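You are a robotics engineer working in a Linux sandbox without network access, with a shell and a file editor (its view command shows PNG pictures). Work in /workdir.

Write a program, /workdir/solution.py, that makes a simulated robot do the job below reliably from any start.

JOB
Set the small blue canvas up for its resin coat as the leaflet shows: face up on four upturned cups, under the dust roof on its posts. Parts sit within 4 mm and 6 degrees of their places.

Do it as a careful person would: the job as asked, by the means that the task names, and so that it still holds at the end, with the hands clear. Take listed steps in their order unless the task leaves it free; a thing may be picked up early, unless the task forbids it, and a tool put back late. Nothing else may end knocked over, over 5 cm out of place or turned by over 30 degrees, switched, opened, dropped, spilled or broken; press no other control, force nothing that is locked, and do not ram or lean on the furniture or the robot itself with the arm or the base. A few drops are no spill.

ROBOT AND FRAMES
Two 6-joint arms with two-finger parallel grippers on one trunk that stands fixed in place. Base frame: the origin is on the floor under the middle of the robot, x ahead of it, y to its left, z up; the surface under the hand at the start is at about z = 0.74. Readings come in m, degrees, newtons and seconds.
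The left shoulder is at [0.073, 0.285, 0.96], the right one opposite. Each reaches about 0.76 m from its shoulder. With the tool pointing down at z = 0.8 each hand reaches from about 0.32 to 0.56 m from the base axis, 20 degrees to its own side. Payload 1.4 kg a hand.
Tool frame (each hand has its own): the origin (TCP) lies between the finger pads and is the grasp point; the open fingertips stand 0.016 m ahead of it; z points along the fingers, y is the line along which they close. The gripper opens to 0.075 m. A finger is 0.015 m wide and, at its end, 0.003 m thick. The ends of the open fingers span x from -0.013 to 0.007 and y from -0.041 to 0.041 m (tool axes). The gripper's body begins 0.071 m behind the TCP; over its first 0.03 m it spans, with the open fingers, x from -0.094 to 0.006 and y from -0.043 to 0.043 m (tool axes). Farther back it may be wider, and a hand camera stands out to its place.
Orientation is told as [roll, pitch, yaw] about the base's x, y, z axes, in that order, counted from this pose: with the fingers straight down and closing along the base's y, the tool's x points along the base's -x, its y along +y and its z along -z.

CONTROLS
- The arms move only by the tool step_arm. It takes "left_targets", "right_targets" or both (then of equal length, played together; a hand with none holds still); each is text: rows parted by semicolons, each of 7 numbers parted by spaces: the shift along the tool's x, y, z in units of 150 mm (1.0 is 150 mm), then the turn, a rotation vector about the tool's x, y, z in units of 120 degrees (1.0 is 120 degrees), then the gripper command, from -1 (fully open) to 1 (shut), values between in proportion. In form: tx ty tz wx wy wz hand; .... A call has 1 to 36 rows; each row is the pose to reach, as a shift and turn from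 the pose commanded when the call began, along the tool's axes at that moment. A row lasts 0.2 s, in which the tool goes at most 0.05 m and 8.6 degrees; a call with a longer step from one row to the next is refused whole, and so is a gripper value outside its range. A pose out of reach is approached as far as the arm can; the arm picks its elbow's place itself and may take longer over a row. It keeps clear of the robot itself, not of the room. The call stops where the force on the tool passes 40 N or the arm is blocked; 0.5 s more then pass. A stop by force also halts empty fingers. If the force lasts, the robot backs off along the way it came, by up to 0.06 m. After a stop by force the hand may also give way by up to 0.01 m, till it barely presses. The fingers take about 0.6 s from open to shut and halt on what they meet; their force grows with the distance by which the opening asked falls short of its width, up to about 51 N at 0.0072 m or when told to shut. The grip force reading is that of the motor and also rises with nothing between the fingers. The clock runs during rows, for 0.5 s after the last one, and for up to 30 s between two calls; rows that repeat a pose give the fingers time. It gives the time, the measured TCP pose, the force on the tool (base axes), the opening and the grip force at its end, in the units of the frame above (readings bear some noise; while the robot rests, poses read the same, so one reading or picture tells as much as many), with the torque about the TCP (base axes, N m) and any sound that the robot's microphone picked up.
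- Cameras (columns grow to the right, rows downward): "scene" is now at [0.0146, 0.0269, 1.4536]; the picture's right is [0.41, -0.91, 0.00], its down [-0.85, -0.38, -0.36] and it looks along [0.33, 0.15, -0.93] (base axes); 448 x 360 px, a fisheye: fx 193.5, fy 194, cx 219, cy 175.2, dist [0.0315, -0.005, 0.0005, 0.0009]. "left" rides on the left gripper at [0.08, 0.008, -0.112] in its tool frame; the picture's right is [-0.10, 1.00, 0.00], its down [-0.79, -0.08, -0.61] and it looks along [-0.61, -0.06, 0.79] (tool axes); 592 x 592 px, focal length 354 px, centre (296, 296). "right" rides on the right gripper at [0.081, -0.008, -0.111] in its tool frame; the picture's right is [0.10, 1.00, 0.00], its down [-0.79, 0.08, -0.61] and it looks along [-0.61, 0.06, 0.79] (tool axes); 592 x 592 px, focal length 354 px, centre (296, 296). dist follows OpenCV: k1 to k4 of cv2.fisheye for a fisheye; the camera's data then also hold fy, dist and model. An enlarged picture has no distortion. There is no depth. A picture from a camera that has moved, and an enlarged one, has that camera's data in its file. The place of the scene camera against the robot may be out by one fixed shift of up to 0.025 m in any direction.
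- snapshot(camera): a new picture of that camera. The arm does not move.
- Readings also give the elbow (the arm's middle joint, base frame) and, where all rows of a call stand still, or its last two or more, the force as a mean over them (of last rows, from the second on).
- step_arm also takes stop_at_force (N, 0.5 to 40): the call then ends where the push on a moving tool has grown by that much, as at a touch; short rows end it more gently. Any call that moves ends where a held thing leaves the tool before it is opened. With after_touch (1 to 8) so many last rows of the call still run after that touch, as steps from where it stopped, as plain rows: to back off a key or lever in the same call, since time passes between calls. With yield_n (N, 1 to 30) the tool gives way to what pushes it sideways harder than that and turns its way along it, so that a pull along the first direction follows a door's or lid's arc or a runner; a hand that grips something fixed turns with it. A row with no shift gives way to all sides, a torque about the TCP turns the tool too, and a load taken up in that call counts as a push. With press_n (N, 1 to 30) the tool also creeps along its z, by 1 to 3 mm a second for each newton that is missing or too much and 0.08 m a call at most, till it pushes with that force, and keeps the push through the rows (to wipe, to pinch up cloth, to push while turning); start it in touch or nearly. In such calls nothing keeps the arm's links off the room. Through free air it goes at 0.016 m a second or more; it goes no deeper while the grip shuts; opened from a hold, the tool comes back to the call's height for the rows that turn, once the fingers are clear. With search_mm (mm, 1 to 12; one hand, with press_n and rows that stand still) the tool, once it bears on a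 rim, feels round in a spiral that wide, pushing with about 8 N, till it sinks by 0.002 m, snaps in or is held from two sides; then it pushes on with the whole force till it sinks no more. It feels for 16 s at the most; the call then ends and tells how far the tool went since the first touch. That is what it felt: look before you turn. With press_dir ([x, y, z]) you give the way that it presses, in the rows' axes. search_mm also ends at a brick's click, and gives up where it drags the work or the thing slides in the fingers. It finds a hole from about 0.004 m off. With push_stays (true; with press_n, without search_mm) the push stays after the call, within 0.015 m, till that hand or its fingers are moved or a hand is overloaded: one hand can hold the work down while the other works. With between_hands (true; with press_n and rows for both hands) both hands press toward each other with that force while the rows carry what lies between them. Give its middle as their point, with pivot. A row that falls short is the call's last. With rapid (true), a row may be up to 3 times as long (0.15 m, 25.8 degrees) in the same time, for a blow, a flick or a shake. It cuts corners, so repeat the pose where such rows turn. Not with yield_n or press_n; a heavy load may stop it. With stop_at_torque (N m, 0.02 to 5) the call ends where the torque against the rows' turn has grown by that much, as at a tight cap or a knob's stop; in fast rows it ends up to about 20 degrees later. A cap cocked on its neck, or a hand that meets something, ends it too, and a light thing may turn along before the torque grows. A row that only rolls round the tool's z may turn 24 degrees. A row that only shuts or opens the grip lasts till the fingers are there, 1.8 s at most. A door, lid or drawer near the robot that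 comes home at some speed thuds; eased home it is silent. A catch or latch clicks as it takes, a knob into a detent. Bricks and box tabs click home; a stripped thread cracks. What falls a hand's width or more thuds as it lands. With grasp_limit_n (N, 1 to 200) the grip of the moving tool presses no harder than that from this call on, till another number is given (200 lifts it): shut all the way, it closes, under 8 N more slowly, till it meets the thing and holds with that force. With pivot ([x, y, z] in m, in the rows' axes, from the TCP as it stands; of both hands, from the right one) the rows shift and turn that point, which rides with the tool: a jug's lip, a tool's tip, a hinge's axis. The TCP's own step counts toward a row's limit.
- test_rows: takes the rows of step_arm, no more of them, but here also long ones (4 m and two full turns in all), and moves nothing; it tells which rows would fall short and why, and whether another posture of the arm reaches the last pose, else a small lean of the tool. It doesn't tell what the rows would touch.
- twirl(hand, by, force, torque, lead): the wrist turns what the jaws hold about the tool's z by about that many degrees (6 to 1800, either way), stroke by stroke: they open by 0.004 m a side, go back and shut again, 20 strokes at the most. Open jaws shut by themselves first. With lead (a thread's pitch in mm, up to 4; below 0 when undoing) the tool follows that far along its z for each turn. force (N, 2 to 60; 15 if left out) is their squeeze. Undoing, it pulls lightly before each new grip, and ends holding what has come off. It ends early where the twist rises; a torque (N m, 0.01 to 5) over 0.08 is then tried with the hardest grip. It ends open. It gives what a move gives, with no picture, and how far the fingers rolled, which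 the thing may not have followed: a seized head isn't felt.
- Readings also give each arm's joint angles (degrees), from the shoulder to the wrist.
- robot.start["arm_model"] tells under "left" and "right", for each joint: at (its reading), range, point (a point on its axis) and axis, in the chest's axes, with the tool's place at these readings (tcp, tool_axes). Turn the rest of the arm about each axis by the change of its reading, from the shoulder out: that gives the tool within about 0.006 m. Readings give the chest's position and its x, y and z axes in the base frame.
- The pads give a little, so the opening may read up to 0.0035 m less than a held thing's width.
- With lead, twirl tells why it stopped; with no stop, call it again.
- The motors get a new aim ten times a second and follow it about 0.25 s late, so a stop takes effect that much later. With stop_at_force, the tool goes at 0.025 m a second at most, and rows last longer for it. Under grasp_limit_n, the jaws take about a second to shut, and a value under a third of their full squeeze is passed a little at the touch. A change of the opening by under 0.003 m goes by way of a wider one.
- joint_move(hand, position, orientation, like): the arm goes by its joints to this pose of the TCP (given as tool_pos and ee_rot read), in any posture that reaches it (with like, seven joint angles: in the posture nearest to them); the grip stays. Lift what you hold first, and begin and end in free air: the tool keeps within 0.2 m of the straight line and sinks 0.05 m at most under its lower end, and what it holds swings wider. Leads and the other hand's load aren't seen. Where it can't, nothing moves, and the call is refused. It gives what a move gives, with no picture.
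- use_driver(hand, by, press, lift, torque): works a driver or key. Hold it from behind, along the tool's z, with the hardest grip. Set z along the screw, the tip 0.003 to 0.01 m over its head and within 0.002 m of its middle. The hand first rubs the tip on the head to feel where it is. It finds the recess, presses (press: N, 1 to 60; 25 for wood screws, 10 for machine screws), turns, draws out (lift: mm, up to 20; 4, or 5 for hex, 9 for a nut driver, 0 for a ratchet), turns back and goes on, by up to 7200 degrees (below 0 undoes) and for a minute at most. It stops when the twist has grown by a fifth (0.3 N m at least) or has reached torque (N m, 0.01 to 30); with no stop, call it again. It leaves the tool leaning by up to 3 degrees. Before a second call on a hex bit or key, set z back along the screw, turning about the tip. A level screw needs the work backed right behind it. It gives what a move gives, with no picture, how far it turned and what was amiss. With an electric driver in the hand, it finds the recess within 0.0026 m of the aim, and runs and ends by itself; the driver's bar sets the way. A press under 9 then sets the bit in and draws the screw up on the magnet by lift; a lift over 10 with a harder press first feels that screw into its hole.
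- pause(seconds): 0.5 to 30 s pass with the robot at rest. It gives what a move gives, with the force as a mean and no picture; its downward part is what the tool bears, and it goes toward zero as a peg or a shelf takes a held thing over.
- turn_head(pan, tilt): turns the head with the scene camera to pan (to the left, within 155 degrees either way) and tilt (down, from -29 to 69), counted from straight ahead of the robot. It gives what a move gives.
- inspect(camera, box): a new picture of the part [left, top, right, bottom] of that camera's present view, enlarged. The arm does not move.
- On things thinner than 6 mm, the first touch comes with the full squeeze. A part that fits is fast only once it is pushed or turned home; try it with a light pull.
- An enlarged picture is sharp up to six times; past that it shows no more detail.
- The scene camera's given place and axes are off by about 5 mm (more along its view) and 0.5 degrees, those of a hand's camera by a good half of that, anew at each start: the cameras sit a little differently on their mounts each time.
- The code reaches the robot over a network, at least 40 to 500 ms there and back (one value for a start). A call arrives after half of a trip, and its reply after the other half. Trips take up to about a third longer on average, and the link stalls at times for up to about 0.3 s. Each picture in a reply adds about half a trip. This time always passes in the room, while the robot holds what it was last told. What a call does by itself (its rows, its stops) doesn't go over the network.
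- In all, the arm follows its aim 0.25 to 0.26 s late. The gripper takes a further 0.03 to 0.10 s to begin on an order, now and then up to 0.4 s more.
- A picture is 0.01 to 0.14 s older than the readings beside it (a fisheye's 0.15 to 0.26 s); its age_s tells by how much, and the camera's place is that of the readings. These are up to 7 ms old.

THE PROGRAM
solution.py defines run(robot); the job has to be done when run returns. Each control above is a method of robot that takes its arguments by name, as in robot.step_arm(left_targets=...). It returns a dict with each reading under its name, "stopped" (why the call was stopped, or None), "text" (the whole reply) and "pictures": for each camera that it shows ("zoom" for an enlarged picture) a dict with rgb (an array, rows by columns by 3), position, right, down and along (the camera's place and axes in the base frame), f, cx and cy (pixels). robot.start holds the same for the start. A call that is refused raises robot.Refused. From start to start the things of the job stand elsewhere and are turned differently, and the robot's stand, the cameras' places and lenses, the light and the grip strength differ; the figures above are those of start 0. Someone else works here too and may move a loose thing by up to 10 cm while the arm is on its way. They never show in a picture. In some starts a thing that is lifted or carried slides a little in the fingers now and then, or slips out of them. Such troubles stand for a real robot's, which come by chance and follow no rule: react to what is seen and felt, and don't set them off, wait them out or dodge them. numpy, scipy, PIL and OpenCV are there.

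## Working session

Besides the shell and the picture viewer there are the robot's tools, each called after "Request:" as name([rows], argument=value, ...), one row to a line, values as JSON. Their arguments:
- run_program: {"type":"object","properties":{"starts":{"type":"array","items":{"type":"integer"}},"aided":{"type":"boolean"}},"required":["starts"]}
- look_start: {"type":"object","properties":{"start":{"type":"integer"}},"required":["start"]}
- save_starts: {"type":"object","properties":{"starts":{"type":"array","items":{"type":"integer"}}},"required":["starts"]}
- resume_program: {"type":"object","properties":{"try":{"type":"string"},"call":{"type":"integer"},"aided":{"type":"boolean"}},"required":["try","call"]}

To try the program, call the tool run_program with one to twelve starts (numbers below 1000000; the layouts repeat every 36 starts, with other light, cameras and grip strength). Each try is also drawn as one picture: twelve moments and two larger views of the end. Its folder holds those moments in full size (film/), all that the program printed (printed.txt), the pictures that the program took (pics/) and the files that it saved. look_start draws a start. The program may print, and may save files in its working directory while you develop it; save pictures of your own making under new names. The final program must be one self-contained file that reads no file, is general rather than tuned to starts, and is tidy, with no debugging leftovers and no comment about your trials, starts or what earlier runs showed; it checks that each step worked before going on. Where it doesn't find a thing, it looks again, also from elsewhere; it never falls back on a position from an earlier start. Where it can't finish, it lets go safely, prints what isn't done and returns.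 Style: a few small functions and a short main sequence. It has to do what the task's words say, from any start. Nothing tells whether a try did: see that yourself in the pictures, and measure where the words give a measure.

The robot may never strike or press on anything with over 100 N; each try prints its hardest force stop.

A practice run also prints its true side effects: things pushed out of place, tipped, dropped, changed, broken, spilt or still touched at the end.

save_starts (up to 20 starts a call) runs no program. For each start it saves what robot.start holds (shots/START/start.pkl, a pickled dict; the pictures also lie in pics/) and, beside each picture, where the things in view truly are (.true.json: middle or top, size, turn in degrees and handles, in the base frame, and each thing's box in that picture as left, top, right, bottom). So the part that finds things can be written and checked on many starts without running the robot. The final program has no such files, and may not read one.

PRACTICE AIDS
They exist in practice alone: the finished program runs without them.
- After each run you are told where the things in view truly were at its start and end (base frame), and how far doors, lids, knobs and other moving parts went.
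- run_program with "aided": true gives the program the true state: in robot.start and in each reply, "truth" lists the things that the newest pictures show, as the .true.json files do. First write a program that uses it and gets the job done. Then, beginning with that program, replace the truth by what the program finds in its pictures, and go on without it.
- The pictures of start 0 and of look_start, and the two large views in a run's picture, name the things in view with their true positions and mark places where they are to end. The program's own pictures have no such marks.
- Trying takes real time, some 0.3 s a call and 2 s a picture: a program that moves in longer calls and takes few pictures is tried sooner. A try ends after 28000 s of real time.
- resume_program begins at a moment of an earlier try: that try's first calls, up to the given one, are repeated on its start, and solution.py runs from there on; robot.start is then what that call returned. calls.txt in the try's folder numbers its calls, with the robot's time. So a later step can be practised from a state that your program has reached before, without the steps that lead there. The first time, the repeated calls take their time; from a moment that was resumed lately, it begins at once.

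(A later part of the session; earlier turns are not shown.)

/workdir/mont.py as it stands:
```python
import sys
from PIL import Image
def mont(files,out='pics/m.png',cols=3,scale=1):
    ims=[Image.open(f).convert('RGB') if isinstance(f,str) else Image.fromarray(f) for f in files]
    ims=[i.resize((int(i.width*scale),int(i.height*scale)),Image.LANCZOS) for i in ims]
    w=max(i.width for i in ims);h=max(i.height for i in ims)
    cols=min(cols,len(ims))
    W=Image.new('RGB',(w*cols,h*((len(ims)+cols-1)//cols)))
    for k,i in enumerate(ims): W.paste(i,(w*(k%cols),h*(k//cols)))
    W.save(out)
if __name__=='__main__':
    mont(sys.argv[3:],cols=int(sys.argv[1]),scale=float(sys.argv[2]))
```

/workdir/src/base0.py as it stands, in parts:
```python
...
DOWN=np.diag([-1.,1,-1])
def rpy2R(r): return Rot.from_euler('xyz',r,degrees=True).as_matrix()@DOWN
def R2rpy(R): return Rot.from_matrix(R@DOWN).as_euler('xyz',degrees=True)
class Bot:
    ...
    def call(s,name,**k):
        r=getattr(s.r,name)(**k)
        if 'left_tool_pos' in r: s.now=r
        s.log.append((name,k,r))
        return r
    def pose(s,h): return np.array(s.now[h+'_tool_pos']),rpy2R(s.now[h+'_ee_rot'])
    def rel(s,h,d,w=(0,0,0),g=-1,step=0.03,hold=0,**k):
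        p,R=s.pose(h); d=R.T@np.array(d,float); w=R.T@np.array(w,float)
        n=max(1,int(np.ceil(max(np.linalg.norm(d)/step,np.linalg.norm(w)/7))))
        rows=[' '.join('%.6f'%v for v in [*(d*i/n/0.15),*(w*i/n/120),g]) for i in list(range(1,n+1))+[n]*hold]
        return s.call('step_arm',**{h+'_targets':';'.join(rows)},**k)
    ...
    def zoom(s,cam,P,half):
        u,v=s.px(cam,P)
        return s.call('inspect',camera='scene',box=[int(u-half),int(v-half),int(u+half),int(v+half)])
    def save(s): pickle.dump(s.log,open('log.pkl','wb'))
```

```bash
cd /workdir; head -60 $(ls -d runs/* | tail -1)/printed.txt; ls $(ls -d runs/* | tail -1)
```

```text
jm [-0.7  2.1  2.4] [0.6, -0.8, 0.5] [-5.4, -2.2, -3.4] [27.8, 36.8, 0.0, 62.0, 80.2, 89.8, 27.3] 5.2 []
(0, 1) [-1.1  2.5  2.3] [0.6, -0.7, 0.6] [-5.3, -2.0, -2.5] [27.8, 37.1, 0.0, 61.5, 80.5, 89.8, 27.2] 5.9 []
(0, 1) [-1.7  2.7  2.1] [0.5, -0.6, 0.6] [-5.0, -2.4, -2.6] [27.8, 37.3, 0.0, 61.2, 80.6, 89.8, 27.2] 6.7 []
(0, 1) [-0.8  2.5  2.7] [0.6, -0.7, 0.5] [-0.8, 0.9, 0.1] [27.6, 37.7, 0.0, 60.4, 81.0, 89.8, 27.2] 7.5 []
(0, 1) [-1.8  2.5  1.5] [0.5, -0.5, 0.4] [-5.4, -2.2, -1.5] [27.6, 37.9, 0.0, 60.4, 81.0, 89.8, 27.2] 8.3 []
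(0, 1) [-2.7  2.7  2.6] [0.5, -0.6, 0.4] [-4.4, -1.7, -2.2] [27.6, 37.9, 0.0, 60.2, 81.2, 89.8, 27.2] 9.1 []
(0, 1) [-2.   2.5  3.3] [0.5, -0.6, 0.4] [-6.5, -3.0, -2.2] [27.5, 38.4, 0.0, 59.3, 81.6, 89.8, 27.2] 9.9 []
(0, -1) [-0.9  2.4  3.4] [0.5, -0.6, 0.3] [-4.0, -1.8, -1.2] [27.5, 38.3, 0.0, 59.3, 81.6, 89.8, 27.2] 10.7 []
(0, -1) [0.5 2.8 3.5] [0.6, -0.7, 0.3] [-0.4, 0.0, 0.9] [27.5, 38.4, 0.0, 59.2, 81.5, 89.8, 27.2] 11.4 []
(0, -1) [-0.2  3.7  2.5] [0.4, -0.4, 0.5] [-0.6, -1.3, -0.6] [27.7, 38.4, 0.0, 59.4, 81.6, 89.8, 27.2] 12.2 []
(0, -1) [-0.1  1.4  0.3] [0.2, 0.0, 0.3] [2.4, 0.7, 1.1] [27.5, 38.4, 0.0, 59.9, 81.6, 89.8, 27.2] 13.0 []
(0, -1) [-1.8  1.5 -2.3] [-0.1, 0.6, 0.5] [6.5, 3.5, 2.4] [27.7, 38.4, 0.0, 60.7, 81.5, 89.8, 27.3] 13.8 []
(0, -1) [-0.7  0.8 -2.5] [-0.1, 0.7, 0.4] [3.9, 2.3, 1.1] [27.6, 38.4, 0.0, 60.6, 81.6, 89.8, 27.2] 14.7 []
(0, -1) [-1.1  0.2 -5. ] [-0.3, 1.0, 0.4] [4.5, 2.6, 0.8] [27.6, 38.4, 0.0, 61.4, 81.3, 89.8, 27.2] 15.5 []
(0, -1) [-0.9 -0.4 -5.9] [-0.4, 1.1, 0.4] [6.0, 2.3, 1.6] [27.6, 38.2, 0.0, 62.0, 81.0, 89.8, 27.2] 16.3 []
(0, -1) [-1.5 -0.5 -6.7] [-0.4, 1.2, 0.4] [4.9, 2.3, 1.9] [27.7, 37.9, 0.0, 62.5, 80.8, 89.8, 27.3] 17.1 []
(0, -1) [-1.2 -0.8 -6.3] [-0.4, 1.2, 0.4] [5.4, 1.8, 1.0] [27.7, 37.8, 0.0, 62.7, 80.8, 89.8, 27.3] 17.9 []
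(0, 20) [-2.4  1.8  4.2] [0.7, -0.9, 0.1] [-10.1, -3.9, -3.6] [26.8, 40.4, 0.0, 55.6, 82.9, 89.8, 26.8] 18.6 []
(0, -20) [-1.3 -3.7 -5.3] [-0.5, 1.4, -0.1] [8.8, 3.4, 2.3] [27.3, 37.5, 0.0, 63.0, 81.0, 89.8, 27.4] 19.4 []
(1, 1) [-3.1 -3.2 -5.5] [-0.6, 1.5, 0.1] [0.2, -0.6, -1.7] [27.6, 37.5, 0.0, 63.1, 81.0, 89.8, 27.5] 20.2 []
(1, 1) [-3.2 -4.3 -5.3] [-0.6, 1.5, 0.1] [-0.1, -0.6, -1.6] [27.6, 37.5, 0.0, 63.1, 81.1, 89.8, 27.5] 21.0 []
(1, 1) [-3.2 -4.  -5.4] [-0.5, 1.5, 0.1] [-1.4, -1.2, -2.2] [27.8, 37.5, 0.0, 63.1, 81.0, 89.8, 27.6] 21.7 []
(1, 1) [-4.  -4.1 -5.3] [-0.5, 1.4, 0.1] [-0.9, -1.1, -2.3] [27.9, 37.5, 0.0, 63.1, 81.0, 89.8, 27.8] 22.5 []
(1, 1) [-3.5 -4.3 -4.4] [-0.4, 1.3, 0.1] [3.6, 0.4, -1.1] [28.0, 37.4, 0.0, 62.9, 81.0, 89.8, 27.8] 23.3 []
(1, 1) [-1.1 -4.  -2. ] [-0.1, 0.7, 0.2] [-2.9, -2.1, -1.9] [28.0, 37.4, 0.0, 62.2, 81.0, 89.8, 27.8] 24.1 []
(1, -1) [-1.  -2.9 -1.9] [-0.1, 0.6, 0.2] [-0.4, -1.8, -1.1] [28.0, 37.4, 0.0, 62.2, 81.0, 89.8, 27.8] 24.9 []
(1, -1) [-0.9 -2.  -1.8] [-0.1, 0.6, 0.2] [-1.0, -1.2, -1.4] [28.0, 37.4, 0.0, 62.2, 81.0, 89.8, 27.8] 25.7 []
(1, -1) [-0.7 -1.1 -1.7] [-0.1, 0.6, 0.2] [0.7, -1.2, 0.5] [28.0, 37.4, 0.0, 62.2, 81.0, 89.8, 27.8] 26.5 []
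(1, -1) [-0.6 -0.2 -1.6] [-0.1, 0.6, 0.2] [0.6, 0.4, -0.4] [27.9, 37.4, 0.0, 62.1, 81.0, 89.8, 27.8] 27.2 []
(1, -1) [-1.1  0.1 -2.5] [-0.2, 0.7, 0.1] [5.6, 2.4, 1.1] [27.9, 37.4, 0.0, 62.3, 81.0, 89.8, 27.8] 28.0 []
(1, -1) [-1.2  1.  -2.5] [-0.2, 0.7, 0.1] [3.8, 1.5, 2.0] [27.9, 37.4, 0.0, 62.3, 81.0, 89.8, 27.8] 28.8 []
(1, -1) [-0.4  0.6 -2.9] [-0.2, 0.8, -0.1] [-1.3, -0.2, -0.5] [27.7, 37.4, 0.0, 62.4, 81.0, 89.8, 27.7] 29.6 []
(1, -1) [-0.3  1.5 -3.3] [-0.2, 0.8, -0.1] [3.5, 2.9, 1.0] [27.6, 37.4, 0.0, 62.5, 80.9, 89.8, 27.7] 30.4 []
(1, -1) [-0.3  2.3 -3.2] [-0.2, 0.8, -0.1] [5.3, 4.1, 1.7] [27.6, 37.4, 0.0, 62.5, 80.9, 89.8, 27.7] 31.2 []
(1, -1) [-0.7  2.5 -3.9] [-0.3, 1.0, -0.1] [4.2, 3.0, 1.1] [27.6, 37.4, 0.0, 62.7, 80.9, 89.8, 27.6] 31.9 []
(1, 20) [ 1.  -2.5  6.4] [0.8, -0.9, 0.0] [-7.4, -3.3, -3.1] [29.2, 37.6, 0.0, 59.7, 81.5, 89.8, 29.2] 32.7 []
(1, -20) [-2.7  2.2 -7.5] [-0.6, 1.5, 0.1] [6.0, 4.3, 1.5] [27.7, 37.6, 0.0, 63.4, 80.6, 89.8, 27.5] 33.5 []
(2, 1) [-2.9  2.1 -5.5] [-0.4, 1.2, 0.1] [3.7, 2.6, 0.4] [27.7, 37.1, 0.0, 63.4, 80.7, 89.8, 27.5] 34.3 []
(2, 1) [-3.1  1.9 -6.5] [-0.4, 1.2, 0.1] [2.2, 1.8, -0.1] [27.7, 37.1, 0.0, 63.4, 80.7, 89.8, 27.5] 35.1 []
(2, 1) [-2.6  1.2 -6.8] [-0.4, 1.2, 0.0] [-1.7, 0.3, -1.9] [27.5, 37.1, 0.0, 63.3, 80.9, 89.8, 27.5] 35.9 []
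(2, 1) [-2.1  1.5 -7. ] [-0.3, 1.0, 0.0] [-1.1, -0.2, -0.5] [27.5, 37.1, 0.0, 63.1, 80.9, 89.8, 27.5] 36.6 []
(2, 1) [-2.   1.5 -7.8] [-0.3, 1.0, 0.0] [0.9, 0.7, -2.0] [27.5, 37.0, 0.0, 63.1, 80.9, 89.8, 27.5] 37.4 []
(2, 1) [-1.9  1.4 -8.8] [-0.3, 1.0, 0.0] [0.7, 1.1, -1.4] [27.5, 37.0, 0.0, 63.1, 80.9, 89.8, 27.5] 38.2 []
(2, -1) [-1.9  1.6 -7.8] [-0.3, 1.0, 0.0] [-0.3, 0.1, -1.4] [27.5, 37.0, 0.0, 63.1, 80.9, 89.8, 27.5] 39.0 []
(2, -1) [-1.9  1.6 -6.7] [-0.3, 1.0, 0.0] [0.3, 0.1, -1.2] [27.5, 37.0, 0.0, 63.1, 80.9, 89.8, 27.5] 39.8 []
(2, -1) [-1.8  1.6 -5.7] [-0.3, 0.9, 0.0] [-0.1, 0.6, -1.0] [27.5, 37.0, 0.0, 63.1, 80.9, 89.8, 27.5] 40.5 []
(2, -1) [-1.6  1.7 -4.7] [-0.3, 0.9, 0.0] [1.0, 1.6, -0.3] [27.5, 37.0, 0.0, 63.0, 80.8, 89.8, 27.5] 41.3 []
(2, -1) [-1.3  1.7 -3.7] [-0.2, 0.8, 0.0] [4.9, 3.2, 0.3] [27.5, 37.0, 0.0, 63.0, 80.8, 89.8, 27.5] 42.1 []
(2, -1) [-2.   1.6 -3.5] [-0.3, 0.9, 0.0] [6.0, 3.7, 2.2] [27.5, 37.0, 0.0, 63.4, 80.6, 89.8, 27.5] 42.9 []
(2, -1) [-2.   1.4 -2.9] [-0.3, 1.0, 0.0] [1.7, 1.9, 0.1] [27.5, 37.0, 0.0, 63.4, 80.6, 89.8, 27.5] 43.7 []
(2, -1) [-1.3  1.5 -2.5] [-0.2, 0.9, 0.0] [3.9, 3.0, 1.7] [27.4, 37.0, 0.0, 63.5, 80.4, 89.8, 27.5] 44.5 []
(2, -1) [-1.8  1.2 -2.6] [-0.3, 1.0, 0.0] [3.8, 3.2, 0.7] [27.4, 37.0, 0.0, 63.8, 80.2, 89.8, 27.5] 45.2 []
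(2, -1) [-1.7  1.1 -2.7] [-0.3, 1.0, 0.0] [4.0, 2.0, 0.4] [27.5, 37.0, 0.0, 64.0, 80.0, 89.8, 27.5] 46.0 []
(2, 20) [ 0.8  1.7 -1. ] [0.3, -0.3, 0.0] [2.8, 2.5, 1.1] [27.4, 36.7, 0.0, 59.3, 83.6, 89.8, 27.4] 46.8 []
(2, -20) [-0.4  1.5 -0.5] [-0.1, 0.6, 0.0] [5.9, 3.3, 2.2] [27.4, 37.0, 0.0, 63.6, 80.1, 89.8, 27.4] 47.6 []
time_s: 47.6
left_tool_pos: [0.2208, 0.5038, 0.9983]
left_ee_rot: [0.6, 0.6, 0.0]
left_force: [1.5, 0.9, 0.3]
left_wrist_torque: [0.08, 0.02, 0.02]
calls.txt
film
film.png
log.pkl
pics
printed.txt
solution.py
```

```bash
cd /workdir; cat > a1.py <<'E'
import pickle,numpy as np
from scipy.spatial.transform import Rotation as Rot
np.set_printoptions(precision=4,suppress=True,linewidth=200)
def zero(m,q):
    R=np.eye(3);t=np.zeros(3);out=[]
    for i in range(7):
        a=np.array(m['axis'][i]);p=np.array(m['point'][i])
        if i==2: continue
        out.append((R@p+t,R@a))
        r=Rot.from_rotvec(a/np.linalg.norm(a)*np.radians(q[i]-m['at'][i])).as_matrix()
        t=R@(p-r@p)+t;R=R@r
    return out,R@m['tcp']+t,R@np.array(m['tool_axes']).T
for h in ['left','right']:
    A=[]
    for s in range(24):
        m=pickle.load(open(f'shots/{s}/start.pkl','rb'))['arm_model'][h]
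        o,p,R=zero(m,[0,0,0,90,90,90,0])
        A.append(np.array([np.r_[a,b] for a,b in o]+[np.r_[p,R[:,0]],np.r_[R[:,1],R[:,2]]]))
    print(np.mean(A,0));print(np.std(A,0).max(0))
log=pickle.load(open('runs/005_start0/log.pkl','rb'))
m=pickle.load(open(f'shots/0/start.pkl','rb'))['arm_model']
for n,k,r in log[3::8]:
    for h in ['left','right']:
        o,p,R=zero(m[h],r[h+'_joint angles']); print(p+[0,0,.96]-r[h+'_tool_pos'],end='')
    print()
E
python3 a1.py
```

```text
[[ 0.06    0.3    -0.0409  0.      0.     -1.    ]
 [ 0.08    0.3    -0.     -0.      1.      0.    ]
 [ 0.08    0.3     0.264  -0.      1.     -0.    ]
 [ 0.325   0.3     0.324  -0.      1.      0.    ]
 [ 0.3645  0.3     0.25    1.      0.     -0.    ]
 [ 0.325   0.3     0.2147 -0.     -0.      1.    ]
 [ 0.281   0.3     0.0837 -1.     -0.     -0.    ]
 [-0.      1.      0.      0.      0.     -1.    ]]
[0.0001 0.     0.0001 0.0001 0.0001 0.0001]
[[ 0.06   -0.3    -0.0409  0.      0.      1.    ]
 [ 0.08   -0.3    -0.      0.      1.      0.    ]
 [ 0.08   -0.3     0.264   0.      1.     -0.    ]
 [ 0.325  -0.3     0.324   0.      1.     -0.    ]
 [ 0.3645 -0.3     0.25   -1.      0.      0.    ]
 [ 0.325  -0.3     0.2147 -0.     -0.     -1.    ]
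 [ 0.281  -0.3     0.0837 -1.     -0.     -0.    ]
 [-0.      1.     -0.     -0.     -0.     -1.    ]]
[0.0001 0.     0.0001 0.0001 0.0001 0.0001]
[ 0.     -0.0001 -0.0003][ 0.      0.0003 -0.0001]
[-0.0001 -0.0002  0.0002][ 0.0002 -0.     -0.0004]
[-0.0002 -0.0003 -0.0001][ 0.0001  0.0001 -0.0001]
[ 0.     -0.0002 -0.0001][-0.     -0.      0.0002]
[-0.0001 -0.0003 -0.0001][-0.0001 -0.0003  0.0003]
[ 0.0002 -0.0002  0.0001][ 0.0001 -0.0001 -0.0002]
[0.0003 0.     0.0001][ 0.     -0.0001 -0.0004]
```

```bash
cd /workdir; cat > src/kin0.py <<'E'
SH={'left':np.array([.06,.3,.96]),'right':np.array([.06,-.3,.96])}
def rot(ax,deg): return Rot.from_euler(ax,deg,degrees=True).as_matrix()
def fk(h,q):
    R=rot('z',q[0]); p=SH[h]+R@[.02,0,0]
    R=R@rot('y',q[1]); p=p+R@[0,0,.264]
    R=R@rot('y',q[2]-90); p=p+R@[.245,0,.06]
    R=R@rot('y',q[3]-90); p=p+R@[0,0,-.074]
    R=R@rot('x',q[4])@rot('z',q[5]); p=p+R@[-.044,0,-.1663]
    return p,R@DOWN
def ik(h,p,R):
    w=p-R@[.044,0,.1663]-SH[h]
    q1=np.degrees(np.arctan2(w[1],w[0]))
    ph,q5,q6=Rot.from_matrix(rot('z',-q1)@R@DOWN).as_euler('YXZ',degrees=True)
    r=np.hypot(w[0],w[1])-.02+.074*np.sin(np.radians(ph)); z=w[2]+.074*np.cos(np.radians(ph))
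    d=np.hypot(r,z); a,b=.264,np.hypot(.245,.06)
    if d>a+b: return None
    q2=90-np.degrees(np.arctan2(z,r)+np.arccos((a*a+d*d-b*b)/(2*a*d)))
    q3=180-np.degrees(np.arccos((a*a+b*b-d*d)/(2*a*b)))+np.degrees(np.arctan2(.06,.245))
    return np.array([q1,q2,q3,ph+180-q2-q3,q5,q6])
E
cat src/base0.py src/kin0.py - > a2.py <<'E'
np.set_printoptions(precision=2,suppress=True,linewidth=200)
log=pickle.load(open('runs/005_start0/log.pkl','rb'))
P=np.array([.4,-.1,.95]);R=DOWN
for n,k,r in log[3:]:
    if n=='step_arm':
        v=np.array(k['right_targets'].split(';')[-1].split(),float); P=P+R@v[:3]*.15
    q=ik('right',np.array(r['right_tool_pos']),rpy2R(r['right_ee_rot']))
    print(q,q-ik('right',P,R))
E
python3 a2.py | head -40 | tail -24
cat src/base0.py src/kin0.py - > solution.py <<'E'
def run(robot):
    np.set_printoptions(precision=2,suppress=True,linewidth=200)
    b=Bot(robot)
    b.call('joint_move',hand='left',position=[0.22,0.5,1.0],orientation=[0,0,0])
    b.call('turn_head',pan=-10,tilt=55)
    cam=b.call('snapshot',camera='scene')['pictures']['scene']
    for q in [[0,20,80,60,80,0],[0,20,80,60,80,90],[0,20,80,60,80,-90],[0,20,80,60,80,45]]:
        p,R=fk('right',q)
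        b.call('joint_move',hand='right',position=list(p),orientation=list(R2rpy(R)))
        print(p,b.now['right_joint angles'])
        b.zoom(cam,p-R@[.02,0,.08],50)
    b.call('snapshot',camera='right')
    b.rel('right',[0,0,0],g=1,hold=3)
    b.call('snapshot',camera='right')
    b.call('inspect',camera='right',box=[220,170,370,320])
    b.save()
E
```

```text
[ 27.7   37.72  62.81  80.72   0.19 -27.29] [-0.06  0.99  0.01  0.25  0.19  0.47]
[ 26.84  40.46  55.49  82.93   0.22 -26.73] [ 0.29 -1.75  1.93 -1.3   0.22 -0.18]
[ 27.31  37.54  62.92  81.01   0.2  -27.4 ] [-0.43  0.81  0.29  0.38  0.2   0.34]
[ 27.64  37.46  63.12  81.03   0.16 -27.53] [-0.23  0.6   0.71  0.31  0.16  0.34]
[ 27.63  37.42  63.13  81.05   0.16 -27.52] [-0.35  0.43  0.94  0.24  0.16  0.46]
[ 27.75  37.54  62.97  81.05   0.25 -27.64] [-0.35  0.4   1.    0.16  0.25  0.46]
[ 27.92  37.35  63.23  80.89   0.21 -27.82] [-0.29  0.08  1.49 -0.1   0.21  0.4 ]
[ 27.97  37.44  62.86  81.04   0.25 -27.86] [-0.36  0.03  1.35 -0.04  0.25  0.47]
[ 27.99  37.49  62.12  81.06   0.24 -27.79] [-0.46 -0.06  0.84 -0.11  0.24  0.66]
[ 28.01  37.42  62.19  80.97   0.19 -27.81] [-0.32  0.01  0.68 -0.11  0.19  0.52]
[ 27.99  37.44  62.14  81.     0.19 -27.79] [-0.22  0.16  0.4   0.01  0.19  0.43]
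[ 27.97  37.48  62.05  81.05   0.19 -27.77] [-0.13  0.34  0.09  0.15  0.19  0.33]
[ 27.95  37.49  62.01  81.08   0.19 -27.75] [-0.03  0.49 -0.18  0.27  0.19  0.23]
[ 27.91  37.4   62.38  80.93   0.15 -27.81] [ 0.04  0.54 -0.03  0.21  0.15  0.06]
[ 27.9   37.36  62.44  80.91   0.15 -27.8 ] [ 0.15  0.64 -0.19  0.27  0.15 -0.05]
[ 27.65  37.45  62.4   80.95   0.2  -27.75] [ 0.02  0.86 -0.45  0.39  0.2  -0.12]
[ 27.63  37.46  62.48  80.86   0.2  -27.73] [ 0.12  1.   -0.58  0.38  0.2  -0.22]
[ 27.61  37.43  62.5   80.87   0.19 -27.71] [ 0.22  1.1  -0.78  0.47  0.19 -0.31]
[ 27.54  37.48  62.63  80.92   0.2  -27.63] [ 0.26  1.28 -0.86  0.61  0.2  -0.36]
[ 29.17  37.62  59.72  81.49   0.26 -29.16] [-0.44 -1.37  0.83 -0.63  0.26  0.44]
[ 27.66  37.58  63.37  80.65   0.16 -27.55] [ 0.38  1.38 -0.03  0.25  0.16 -0.27]
[ 27.65  37.14  63.35  80.76   0.2  -27.54] [ 0.37  0.93  0.2   0.12  0.2  -0.26]
[ 27.63  37.07  63.48  80.71   0.2  -27.53] [ 0.36  0.84  0.58 -0.17  0.2  -0.25]
[ 27.51  37.1   63.26  80.89   0.2  -27.5 ] [ 0.23  0.85  0.62 -0.22  0.2  -0.23]
```

Request:
run_program(starts=[0])

```text
start 0: the program ran to its end; ended at 12 s after 15 calls; force stops 0; side effects: none; picture: runs/006_start0/film.png
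truly, at the start (base frame, m): drip tray middle [0.41, 0.006, 0.753], turned -89.0 degrees; riser cup middle [0.324, -0.191, 0.762], turned 137.0 degrees; riser cup middle [0.315, -0.303, 0.762], turned -92.0 degrees; riser cup middle [0.263, -0.378, 0.762], turned -162.0 degrees; riser cup middle [0.342, -0.423, 0.762], turned -107.0 degrees; small blue canvas middle [0.471, -0.265, 0.784], turned -90.0 degrees; roof post middle [0.41, -0.383, 0.804], turned -90.0 degrees; roof post middle [0.454, -0.383, 0.804], turned -90.0 degrees; roof post middle [0.498, -0.383, 0.804], turned -90.0 degrees; roof post middle [0.542, -0.383, 0.804], turned -90.0 degrees; dust roof middle [0.394, 0.288, 0.766], turned 80.0 degrees; yellow t-shirt middle [0.443, -0.631, 0.766], its own corners (two of the hem, then the upper outer ends) [[0.461, -0.639, 0.741], [0.427, -0.581, 0.741], [0.405, -0.544, 0.745], [0.509, -0.704, 0.741]], the middle of its top edge [0.442, -0.516, 0.741], 24% lying open; post holder middle [0.476, -0.383, 0.753], turned -90.0 degrees; canvas block middle [0.471, -0.265, 0.757], turned -90.0 degrees; coating leaflet middle [0.657, 0.048, 0.873], turned -85.0 degrees
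truly, at the end (base frame, m): drip tray middle [0.41, 0.006, 0.753], turned -89.0 degrees; riser cup middle [0.324, -0.191, 0.762], turned 137.0 degrees; riser cup middle [0.315, -0.303, 0.762], turned -92.0 degrees; riser cup middle [0.263, -0.378, 0.762], turned -162.0 degrees; riser cup middle [0.342, -0.423, 0.762], turned -107.0 degrees; small blue canvas middle [0.471, -0.265, 0.784], turned -90.0 degrees; roof post middle [0.41, -0.383, 0.804], turned -90.0 degrees; roof post middle [0.454, -0.383, 0.804], turned -90.0 degrees; roof post middle [0.498, -0.383, 0.804], turned -90.0 degrees; dust roof middle [0.394, 0.288, 0.766], turned 80.0 degrees; red tape gun middle [0.445, 0.539, 0.769], turned 10.0 degrees; coating leaflet middle [0.657, 0.048, 0.873], turned -85.0 degrees; post holder middle [0.476, -0.383, 0.753], turned -90.0 degrees; brown carton back bottom flap middle [0.322, 0.815, 0.751], turned to 0.0 degrees (shut 90.0, open 0.0); brown carton back wall middle [0.411, 0.815, 0.751], turned to 178.0 degrees (shut 90.0, open 0.0)
truly, parts that move: brown carton back bottom flap turns from 90 (shut) to 0 (open) degrees: 0 at the start, 0 to 0 on the way, 0 at the end; brown carton back wall turns from 90 (shut) to 0 (open) degrees: 178 at the start, 178 to 178 on the way, 178 at the end
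[ 0.42 -0.14  1.11] [0.1, 19.5, 0.0, 80.7, 60.2, 10.6, 0.0]
[ 0.47 -0.14  1.09] [0.1, 20.0, 0.0, 79.7, 61.6, 10.5, -91.2]
[ 0.44 -0.13  1.17] [0.1, 20.1, 0.0, 79.8, 61.2, 10.3, 89.0]
[ 0.44 -0.14  1.09] [0.2, 20.1, 0.0, 80.1, 59.7, 10.3, -44.6]
```

```bash
cd /workdir; R=$(ls -d runs/* | tail -1); python3 mont.py 2 1.7 $(ls $R/pics/*zoom.png | head -4); ls $R/pics
```

```text
000_left.json
000_left.png
000_right.json
000_right.png
000_scene.json
000_scene.png
003_scene.json
003_scene.png
005_zoom.json
005_zoom.png
007_zoom.json
007_zoom.png
009_zoom.json
009_zoom.png
012_zoom.json
012_zoom.png
013_right.json
013_right.png
015_right.json
015_right.png
016_zoom.json
016_zoom.png
```

View /workdir/pics/m.png

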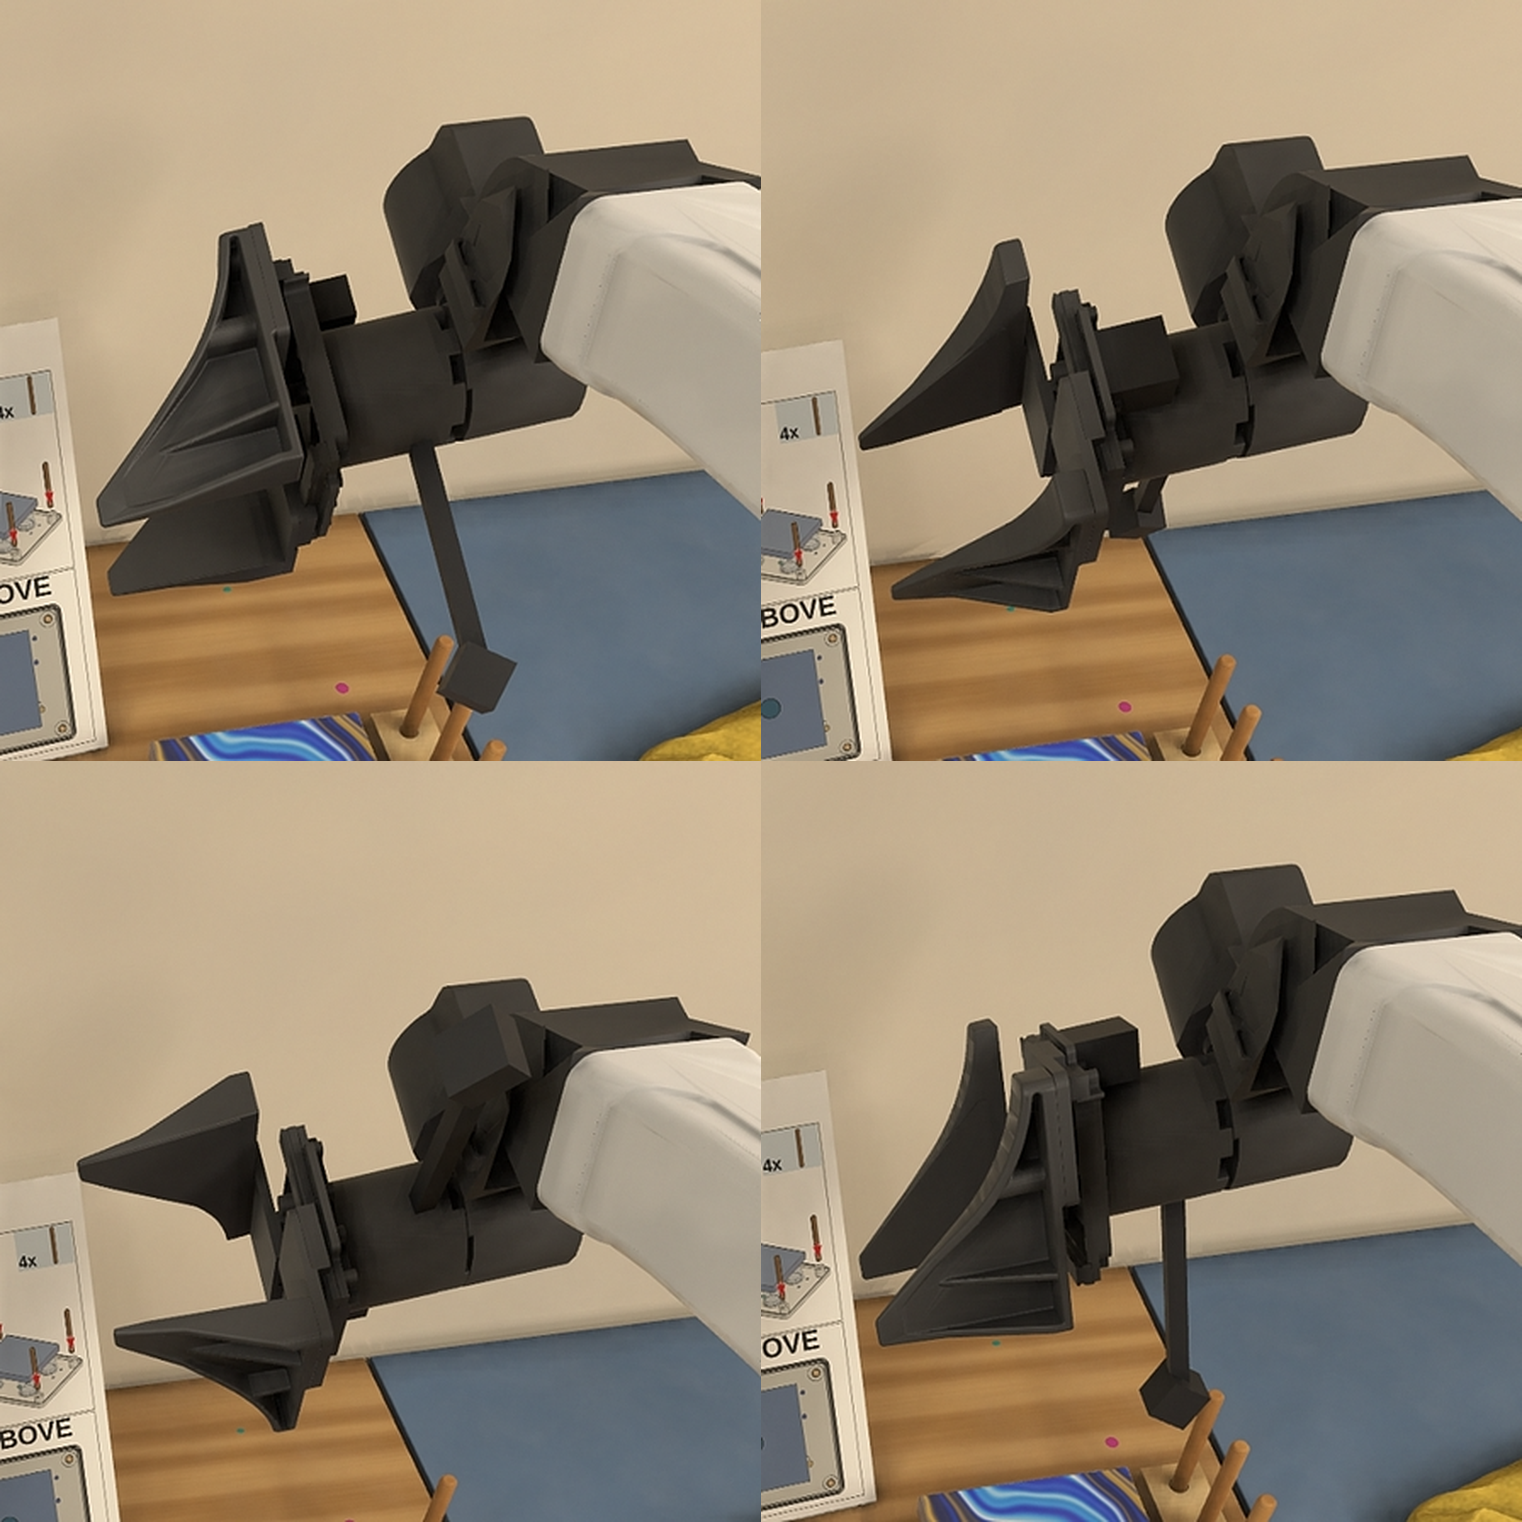

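```bash
cd /workdir; cat > src/mot0.py <<'E'
class Arm:
    def __init__(s,b,h): s.b=b; s.h=h; s.g=-1
    def jm(s,p,R):
        s.b.call('joint_move',hand=s.h,position=[float(v) for v in p],orientation=[float(v) for v in R2rpy(R)]); s.p,s.R=np.array(p,float),R
    def q(s): return ik(s.h,*s.b.pose(s.h))
    def play(s,poses,**k):
        rows=[' '.join('%.6f'%v for v in [*(s.R.T@(p-s.p)/.15),*(Rot.from_matrix(s.R.T@R).as_rotvec(degrees=True)/120),s.g]) for p,R in poses]
        r=s.b.call('step_arm',**{s.h+'_targets':';'.join(rows)},**k)
        s.p,s.R=poses[-1]
        if r['stopped']: print('STOPPED',r['stopped'])
        return r
    def playq(s,qs,**k): return s.play([fk(s.h,q) for q in qs],**k)
    def goq(s,q):
        q0=ik(s.h,s.p,s.R); n=int(np.abs(q-q0).sum()/8)+3
        qs=[q0+(q-q0)*i/n for i in range(1,n+1)]
        for i in range(0,n,36): s.playq(qs[i:i+36],rapid=True)
E
cat src/base0.py src/kin0.py src/mot0.py - > solution.py <<'E'
def run(robot):
    np.set_printoptions(precision=2,suppress=True,linewidth=200)
    b=Bot(robot); L=Arm(b,'left'); A=Arm(b,'right')
    L.jm([.22,.5,1.],DOWN); A.jm([.4,-.1,.95],DOWN)
    rng=np.random.default_rng(0)
    res={}
    for t in range(36):
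        while True:
            p=np.array([rng.uniform(.3,.5),rng.uniform(-.3,.1),rng.uniform(.92,.95)])
            R=rot('z',rng.uniform(0,40))@rot('y',-rng.uniform(0,30))@DOWN
            q=ik('right',p,R)
            if q is not None and abs(q[3])<82 and q[2]>40: break
        A.goq(q); e0=A.q()-q
        mode=t%6
        amp=np.array([.6,2,2,1.5,1,1])*[1,1.5,2,1,1.5,2][mode]
        if mode>=3: amp=amp*[1,1,-1,1,1,1]
        n=20
        A.playq([q+amp*(-1)**i*(1-i/n) for i in range(n+1)],rapid=True)
        e=A.q()-q; d=(b.pose('right')[0]-p)*1000
        print(mode,e0,e,d,b.now['time_s'])
        res.setdefault(mode,[]).append(np.r_[e,d])
    b.save()
    print('\n'*1500)
    for m in res: print(m,np.mean(res[m],0),np.std(res[m],0))
E
```

```text
(no output)
```

Request:
run_program(starts=[0], aided=true)

```text
start 0: the program ran to its end; ended at 298 s after 74 calls; force stops 0; side effects: none; picture: runs/007_start0/film.png
truly, at the start (base frame, m): drip tray middle [0.41, 0.006, 0.753], turned -89.0 degrees; riser cup middle [0.324, -0.191, 0.762], turned 137.0 degrees; riser cup middle [0.315, -0.303, 0.762], turned -92.0 degrees; riser cup middle [0.263, -0.378, 0.762], turned -162.0 degrees; riser cup middle [0.342, -0.423, 0.762], turned -107.0 degrees; small blue canvas middle [0.471, -0.265, 0.784], turned -90.0 degrees; roof post middle [0.41, -0.383, 0.804], turned -90.0 degrees; roof post middle [0.454, -0.383, 0.804], turned -90.0 degrees; roof post middle [0.498, -0.383, 0.804], turned -90.0 degrees; roof post middle [0.542, -0.383, 0.804], turned -90.0 degrees; dust roof middle [0.394, 0.288, 0.766], turned 80.0 degrees; yellow t-shirt middle [0.443, -0.631, 0.766], its own corners (two of the hem, then the upper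 outer ends) [[0.461, -0.639, 0.741], [0.427, -0.581, 0.741], [0.405, -0.544, 0.745], [0.509, -0.704, 0.741]], the middle of its top edge [0.442, -0.516, 0.741], 24% lying open; post holder middle [0.476, -0.383, 0.753], turned -90.0 degrees; canvas block middle [0.471, -0.265, 0.757], turned -90.0 degrees; coating leaflet middle [0.657, 0.048, 0.873], turned -85.0 degrees
truly, at the end (base frame, m): drip tray middle [0.41, 0.006, 0.753], turned -89.0 degrees; riser cup middle [0.324, -0.191, 0.762], turned 137.0 degrees; riser cup middle [0.315, -0.303, 0.762], turned -92.0 degrees; riser cup middle [0.263, -0.378, 0.762], turned -162.0 degrees; riser cup middle [0.342, -0.423, 0.762], turned -107.0 degrees; small blue canvas middle [0.471, -0.265, 0.784], turned -90.0 degrees; roof post middle [0.41, -0.383, 0.804], turned -90.0 degrees; roof post middle [0.454, -0.383, 0.804], turned -90.0 degrees; roof post middle [0.498, -0.383, 0.804], turned -90.0 degrees; roof post middle [0.542, -0.383, 0.804], turned -90.0 degrees; dust roof middle [0.394, 0.288, 0.766], turned 80.0 degrees; post holder middle [0.476, -0.383, 0.753], turned -90.0 degrees; red tape gun middle [0.445, 0.539, 0.769], turned 10.0 degrees; coating leaflet middle [0.657, 0.048, 0.873], turned -85.0 degrees; brown carton back bottom flap middle [0.322, 0.815, 0.751], turned to 0.0 degrees (shut 90.0, open 0.0); yellow t-shirt middle [0.443, -0.631, 0.766], its own corners (two of the hem, then the upper outer ends) [[0.461, -0.639, 0.741], [0.427, -0.581, 0.741], [0.405, -0.544, 0.745], [0.509, -0.704, 0.741]], the middle of its top edge [0.442, -0.516, 0.741], 24% lying open
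truly, parts that move: brown carton back bottom flap turns from 90 (shut) to 0 (open) degrees: 0 at the start, 0 to 0 on the way, 0 at the end; brown carton back wall turns from 90 (shut) to 0 (open) degrees: 178 at the start, 178 to 178 on the way, 178 at the end
 0.15 -0.12  0.01  0.07 -0.13] [ 0.09  0.88 -0.21] 271.7
3 [-0.34  0.27 -0.72  0.65  0.53  0.54] [-0.04  0.15  0.1   0.09 -0.03 -0.12] [-0.53 -0.81 -1.5 ] 279.2
4 [ 0.51 -0.74  0.96 -0.72 -0.63 -0.71] [-0.05  0.25  0.07 -0.03 -0.12 -0.02] [-0.28 -0.66 -1.78] 289.6
5 [-0.32  0.95 -0.5   0.42  0.61  0.38] [ 0.07  0.39  0.05  0.11 -0.11  0.1 ] [-0.84 -0.2  -2.28] 298.0





























































































































































































































































































































































































































































































































































































































































































































































































































































































































































































































































































































































































































































































































































































































































































































































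0 [ 0.06  0.08  0.09  0.01 -0.03 -0.07 -0.5   0.12 -0.9 ] [0.1  0.2  0.27 0.16 0.1  0.08 0.64 0.83 0.87]
1 [-0.1  -0.08  0.29 -0.02  0.01  0.08 -0.88 -1.04 -0.86] [0.13 0.22 0.2  0.16 0.16 0.17 0.9  0.88 1.49]
2 [ 0.1   0.36 -0.29  0.09 -0.02 -0.14  0.38  1.02 -1.12] [0.06 0.32 0.54 0.22 0.05 0.07 1.14 0.51 1.23]
3 [ 0.07  0.24  0.16 -0.1  -0.07 -0.05 -0.48  0.09 -2.51] [0.08 0.28 0.2  0.12 0.03 0.05 0.35 0.81 1.36]
4 [ 0.04  0.09  0.11  0.03 -0.02  0.   -0.71  0.07 -1.09] [0.1  0.13 0.12 0.16 0.1  0.1  0.47 0.62 0.78]
5 [ 0.02  0.1   0.35 -0.2  -0.   -0.05 -0.73 -0.22 -2.13] [0.07 0.21 0.37 0.22 0.11 0.09 0.61 0.35 0.9 ]
```

```bash
cd /workdir; R=$(ls -d runs/* | tail -1); head -36 $R/printed.txt | awk 'NR<=12 || NR>30'
```

```text
0 [ 0.07  0.87 -0.32  0.47  0.83 -0.52] [ 0.24  0.26 -0.23 -0.01 -0.1  -0.  ] [ 0.61  1.59 -0.43] 12.9
1 [-0.19 -0.53  0.39 -0.31 -0.68 -0.54] [ 0.01 -0.19  0.72 -0.16 -0.08 -0.07] [-1.95 -1.25 -2.28] 21.0
2 [ 0.22  0.9  -0.76 -0.16 -0.52 -0.06] [ 0.1   0.32  0.23 -0.16 -0.06 -0.13] [-0.47  0.6  -3.22] 28.8
3 [-0.42 -0.93  0.73 -0.43  0.77  0.51] [-0.02  0.01  0.33 -0.07 -0.04 -0.  ] [-0.43 -0.97 -1.54] 38.8
4 [ 0.38  0.78 -0.48  0.23 -0.65 -0.59] [ 0.03  0.01  0.1  -0.02  0.11  0.09] [-0.46  0.29 -0.52] 50.7
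5 [-0.41 -0.81  0.94 -0.61  0.55  0.32] [-0.1   0.11  0.35 -0.37  0.2   0.04] [-0.09 -0.17 -2.25] 59.1
0 [-0.42  0.85 -0.3  -0.54  0.85  0.26] [-0.03  0.24  0.15 -0.04  0.15 -0.12] [-0.65 -0.03 -2.08] 65.8
1 [ 0.49 -0.82  0.83  0.4   0.42  0.38] [-0.18  0.01  0.17 -0.24  0.01  0.06] [ 0.59 -1.05 -0.83] 72.6
2 [ 0.34  0.77 -0.68  0.41  0.55  0.33] [ 0.2   0.15  0.07 -0.02 -0.08 -0.25] [-0.55  1.34 -1.4 ] 79.2
3 [-0.02 -0.72  0.63 -0.4  -0.75  0.29] [ 0.16 -0.11  0.37 -0.26 -0.1  -0.01] [-0.62  0.75 -0.89] 86.3
4 [-0.14  0.99 -0.1  -0.54 -0.71  0.31] [-0.05  0.21  0.12 -0.05  0.01  0.13] [-0.16 -0.54 -1.59] 93.7
5 [ 0.29  1.22 -0.73  0.66 -0.81 -0.18] [-0.    0.09  0.03  0.02 -0.14 -0.11] [-0.21 -0.41 -0.62] 101.5
0 [ 0.29  1.09  0.24 -0.11 -0.63 -0.64] [ 0.11  0.3  -0.32  0.36 -0.17 -0.12] [-0.57  0.24 -1.05] 255.6
1 [ 0.58  1.07 -0.42  0.54 -0.86 -0.63] [0.03 0.29 0.12 0.08 0.18 0.02] [-1.24  0.44 -2.74] 263.5
2 [-0.22  0.75  0.03 -0.32  0.67  0.33] [ 0.08  0.15 -0.12  0.01  0.07 -0.13] [ 0.09  0.88 -0.21] 271.7
3 [-0.34  0.27 -0.72  0.65  0.53  0.54] [-0.04  0.15  0.1   0.09 -0.03 -0.12] [-0.53 -0.81 -1.5 ] 279.2
4 [ 0.51 -0.74  0.96 -0.72 -0.63 -0.71] [-0.05  0.25  0.07 -0.03 -0.12 -0.02] [-0.28 -0.66 -1.78] 289.6
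5 [-0.32  0.95 -0.5   0.42  0.61  0.38] [ 0.07  0.39  0.05  0.11 -0.11  0.1 ] [-0.84 -0.2  -2.28] 298.0
```

```bash
cd /workdir; cat src/base0.py src/kin0.py src/mot0.py - > solution.py <<'E'
def hz(b,h,P,half):
    p,R=b.pose(h); c=b.r.start['pictures'][h]; p0=np.array(b.r.start[h+'_tool_pos']); R0=rpy2R(b.r.start[h+'_ee_rot'])
    X=R0@R.T@(np.array(P)-p)+p0
    v=np.array([c['right'],c['down'],c['along']])@(X-c['position']); u=np.clip(296+c['f']*v[:2]/v[2],half,592-half)
    return b.call('inspect',camera=h,box=[int(u[0]-half),int(u[1]-half),int(u[0]+half),int(u[1]+half)])
def run(robot):
    np.set_printoptions(precision=2,suppress=True,linewidth=200)
    b=Bot(robot); L=Arm(b,'left'); A=Arm(b,'right')
    L.jm([.2,.55,1.],DOWN); A.jm([.15,-.6,1.],DOWN)
    b.call('turn_head',pan=-10,tilt=58)
    r=b.call('snapshot',camera='scene'); cam=r['pictures']['scene']
    T={t['name']:np.array(t['centre']) for t in r['truth']}
    tr=T['drip tray']
    b.zoom(cam,tr,40); b.zoom(cam,T['dust roof'],42); b.zoom(cam,T['small blue canvas']+[0,-.04,0],37); b.zoom(cam,T['riser cup'],37)
    for az,tilt,d in [(0,0,[-.08,0,.15]),(40,0,[-.06,-.06,.15]),(90,0,[0,-.08,.15]),(40,25,[0,0,.15]),(40,10,[-.04,-.04,.08]),(40,20,[.06,.08,.11]),(20,0,[-.08,-.1,.11]),(60,10,[-.08,.1,.11])]:
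        R=rot('z',az)@rot('y',-tilt)@DOWN; q=ik('right',tr+d,R)
        if q is None: print('no',az); continue
        A.goq(q); hz(b,'right',tr,170)
    hz(b,'right',tr+[-.085,.105,0],45); hz(b,'right',tr+[-.048,.048,0],50)
    for n,d,tilt in [('riser cup',[0,0,.16],0),('post holder',[-.02,0,.17],15)]:
        A.goq(ik('right',A.p*[1,1,0]+[0,0,.93],A.R))
        A.goq(ik('right',T[n]+d,rot('y',-tilt)@DOWN)); hz(b,'right',T[n],50 if tilt==0 else 150)
    L.goq(ik('left',T['dust roof']+[-.03,0,.12],DOWN)); b.call('snapshot',camera='left'); hz(b,'left',T['dust roof'],55)
    b.save()
E
```

```text
(no output)
```

Request:
run_program(starts=[0,2], aided=true)

```text
start 0: the program ran to its end; ended at 51 s after 34 calls; force stops 0; side effects: none; picture: runs/008_start0/film.png
truly, at the start (base frame, m): drip tray middle [0.41, 0.006, 0.753], turned -89.0 degrees; riser cup middle [0.324, -0.191, 0.762], turned 137.0 degrees; riser cup middle [0.315, -0.303, 0.762], turned -92.0 degrees; riser cup middle [0.263, -0.378, 0.762], turned -162.0 degrees; riser cup middle [0.342, -0.423, 0.762], turned -107.0 degrees; small blue canvas middle [0.471, -0.265, 0.784], turned -90.0 degrees; roof post middle [0.41, -0.383, 0.804], turned -90.0 degrees; roof post middle [0.454, -0.383, 0.804], turned -90.0 degrees; roof post middle [0.498, -0.383, 0.804], turned -90.0 degrees; roof post middle [0.542, -0.383, 0.804], turned -90.0 degrees; dust roof middle [0.394, 0.288, 0.766], turned 80.0 degrees; yellow t-shirt middle [0.443, -0.631, 0.766], its own corners (two of the hem, then the upper outer ends) [[0.461, -0.639, 0.741], [0.427, -0.581, 0.741], [0.405, -0.544, 0.745], [0.509, -0.704, 0.741]], the middle of its top edge [0.442, -0.516, 0.741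], 24% lying open; post holder middle [0.476, -0.383, 0.753], turned -90.0 degrees; canvas block middle [0.471, -0.265, 0.757], turned -90.0 degrees; coating leaflet middle [0.657, 0.048, 0.873], turned -85.0 degrees
truly, at the end (base frame, m): drip tray middle [0.41, 0.006, 0.753], turned -89.0 degrees; riser cup middle [0.263, -0.378, 0.762], turned -162.0 degrees; riser cup middle [0.342, -0.423, 0.762], turned -107.0 degrees; small blue canvas middle [0.471, -0.265, 0.784], turned -90.0 degrees; roof post middle [0.41, -0.383, 0.804], turned -90.0 degrees; roof post middle [0.454, -0.383, 0.804], turned -90.0 degrees; roof post middle [0.498, -0.383, 0.804], turned -90.0 degrees; roof post middle [0.542, -0.383, 0.804], turned -90.0 degrees; dust roof middle [0.394, 0.288, 0.766], turned 80.0 degrees; post holder middle [0.476, -0.383, 0.753], turned -90.0 degrees; yellow t-shirt middle [0.443, -0.631, 0.766], its own corners (two of the hem, then the upper outer ends) [[0.461, -0.639, 0.741], [0.427, -0.581, 0.741], [0.405, -0.544, 0.745], [0.509, -0.704, 0.741]], the middle of its top edge [0.442, -0.516, 0.741], 24% lying open; red tape gun middle [0.445, 0.539, 0.769], turned 10.0 degrees; coating leaflet middle [0.657, 0.048, 0.873], turned -85.0 degrees
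truly, parts that move: brown carton back bottom flap turns from 90 (shut) to 0 (open) degrees: 0 at the start, 0 to 0 on the way, 0 at the end; brown carton back wall turns from 90 (shut) to 0 (open) degrees: 178 at the start, 178 to 178 on the way, 178 at the end
no 40

start 2: the program crashed; ended at 35 s after 27 calls; force stops 0; side effects: none; picture: runs/008_start2/film.png
truly, at the start (base frame, m): drip tray middle [0.429, 0.034, 0.753], turned -3.0 degrees; riser cup middle [0.31, -0.139, 0.762], turned -91.0 degrees; riser cup middle [0.306, -0.259, 0.762], turned -1.0 degrees; riser cup middle [0.336, -0.333, 0.762], turned -14.0 degrees; riser cup middle [0.384, -0.177, 0.762], turned -114.0 degrees; small blue canvas middle [0.521, -0.204, 0.784], turned -93.0 degrees; roof post middle [0.431, -0.337, 0.804], turned -90.0 degrees; roof post middle [0.475, -0.336, 0.804], turned -90.0 degrees; roof post middle [0.519, -0.336, 0.804], turned -90.0 degrees; roof post middle [0.563, -0.336, 0.804], turned -90.0 degrees; dust roof middle [0.422, 0.317, 0.766], turned 167.0 degrees; yellow t-shirt middle [0.443, -0.581, 0.766], its own corners (two of the hem, then the upper outer ends) [[0.461, -0.589, 0.741], [0.427, -0.531, 0.741], [0.405, -0.494, 0.745], [0.509, -0.654, 0.741]], the middle of its top edge [0.442, -0.466, 0.741], 24% lying open; canvas block middle [0.521, -0.204, 0.757], turned -93.0 degrees; post holder middle [0.497, -0.336, 0.753], turned -90.0 degrees; coating leaflet middle [0.677, 0.111, 0.873], turned -90.0 degrees
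truly, at the end (base frame, m): drip tray middle [0.429, 0.034, 0.753], turned -3.0 degrees; riser cup middle [0.31, -0.139, 0.762], turned -91.0 degrees; riser cup middle [0.306, -0.259, 0.762], turned -1.0 degrees; riser cup middle [0.336, -0.333, 0.762], turned -14.0 degrees; riser cup middle [0.384, -0.177, 0.762], turned -114.0 degrees; small blue canvas middle [0.521, -0.204, 0.784], turned -93.0 degrees; roof post middle [0.431, -0.337, 0.804], turned -90.0 degrees; roof post middle [0.475, -0.336, 0.804], turned -90.0 degrees; roof post middle [0.519, -0.336, 0.804], turned -90.0 degrees; roof post middle [0.563, -0.336, 0.804], turned -90.0 degrees; dust roof middle [0.422, 0.317, 0.766], turned 167.0 degrees; canvas block middle [0.521, -0.204, 0.757], turned -93.0 degrees; post holder middle [0.497, -0.336, 0.753], turned -90.0 degrees; red tape gun middle [0.445, 0.589, 0.769], turned 10.0 degrees; brown carton back bottom flap middle [0.323, 0.865, 0.751], turned to 0.0 degrees (shut 90.0, open 0.0); coating leaflet middle [0.677, 0.111, 0.873], turned -90.0 degrees
truly, parts that move: brown carton back bottom flap turns from 90 (shut) to 0 (open) degrees: 0 at the start, 0 to 0 on the way, 0 at the end; brown carton back wall turns from 90 (shut) to 0 (open) degrees: 178 at the start, 178 to 178 on the way, 178 at the end
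no 40
no 60
Traceback (most recent call last):
  File "solution.py", line 87, in run
    A.goq(ik('right',T[n]+d,rot('y',-tilt)@DOWN)); hz(b,'right',T[n],50 if tilt==0 else 150)
                     ~^^^
KeyError: 'post holder'
```

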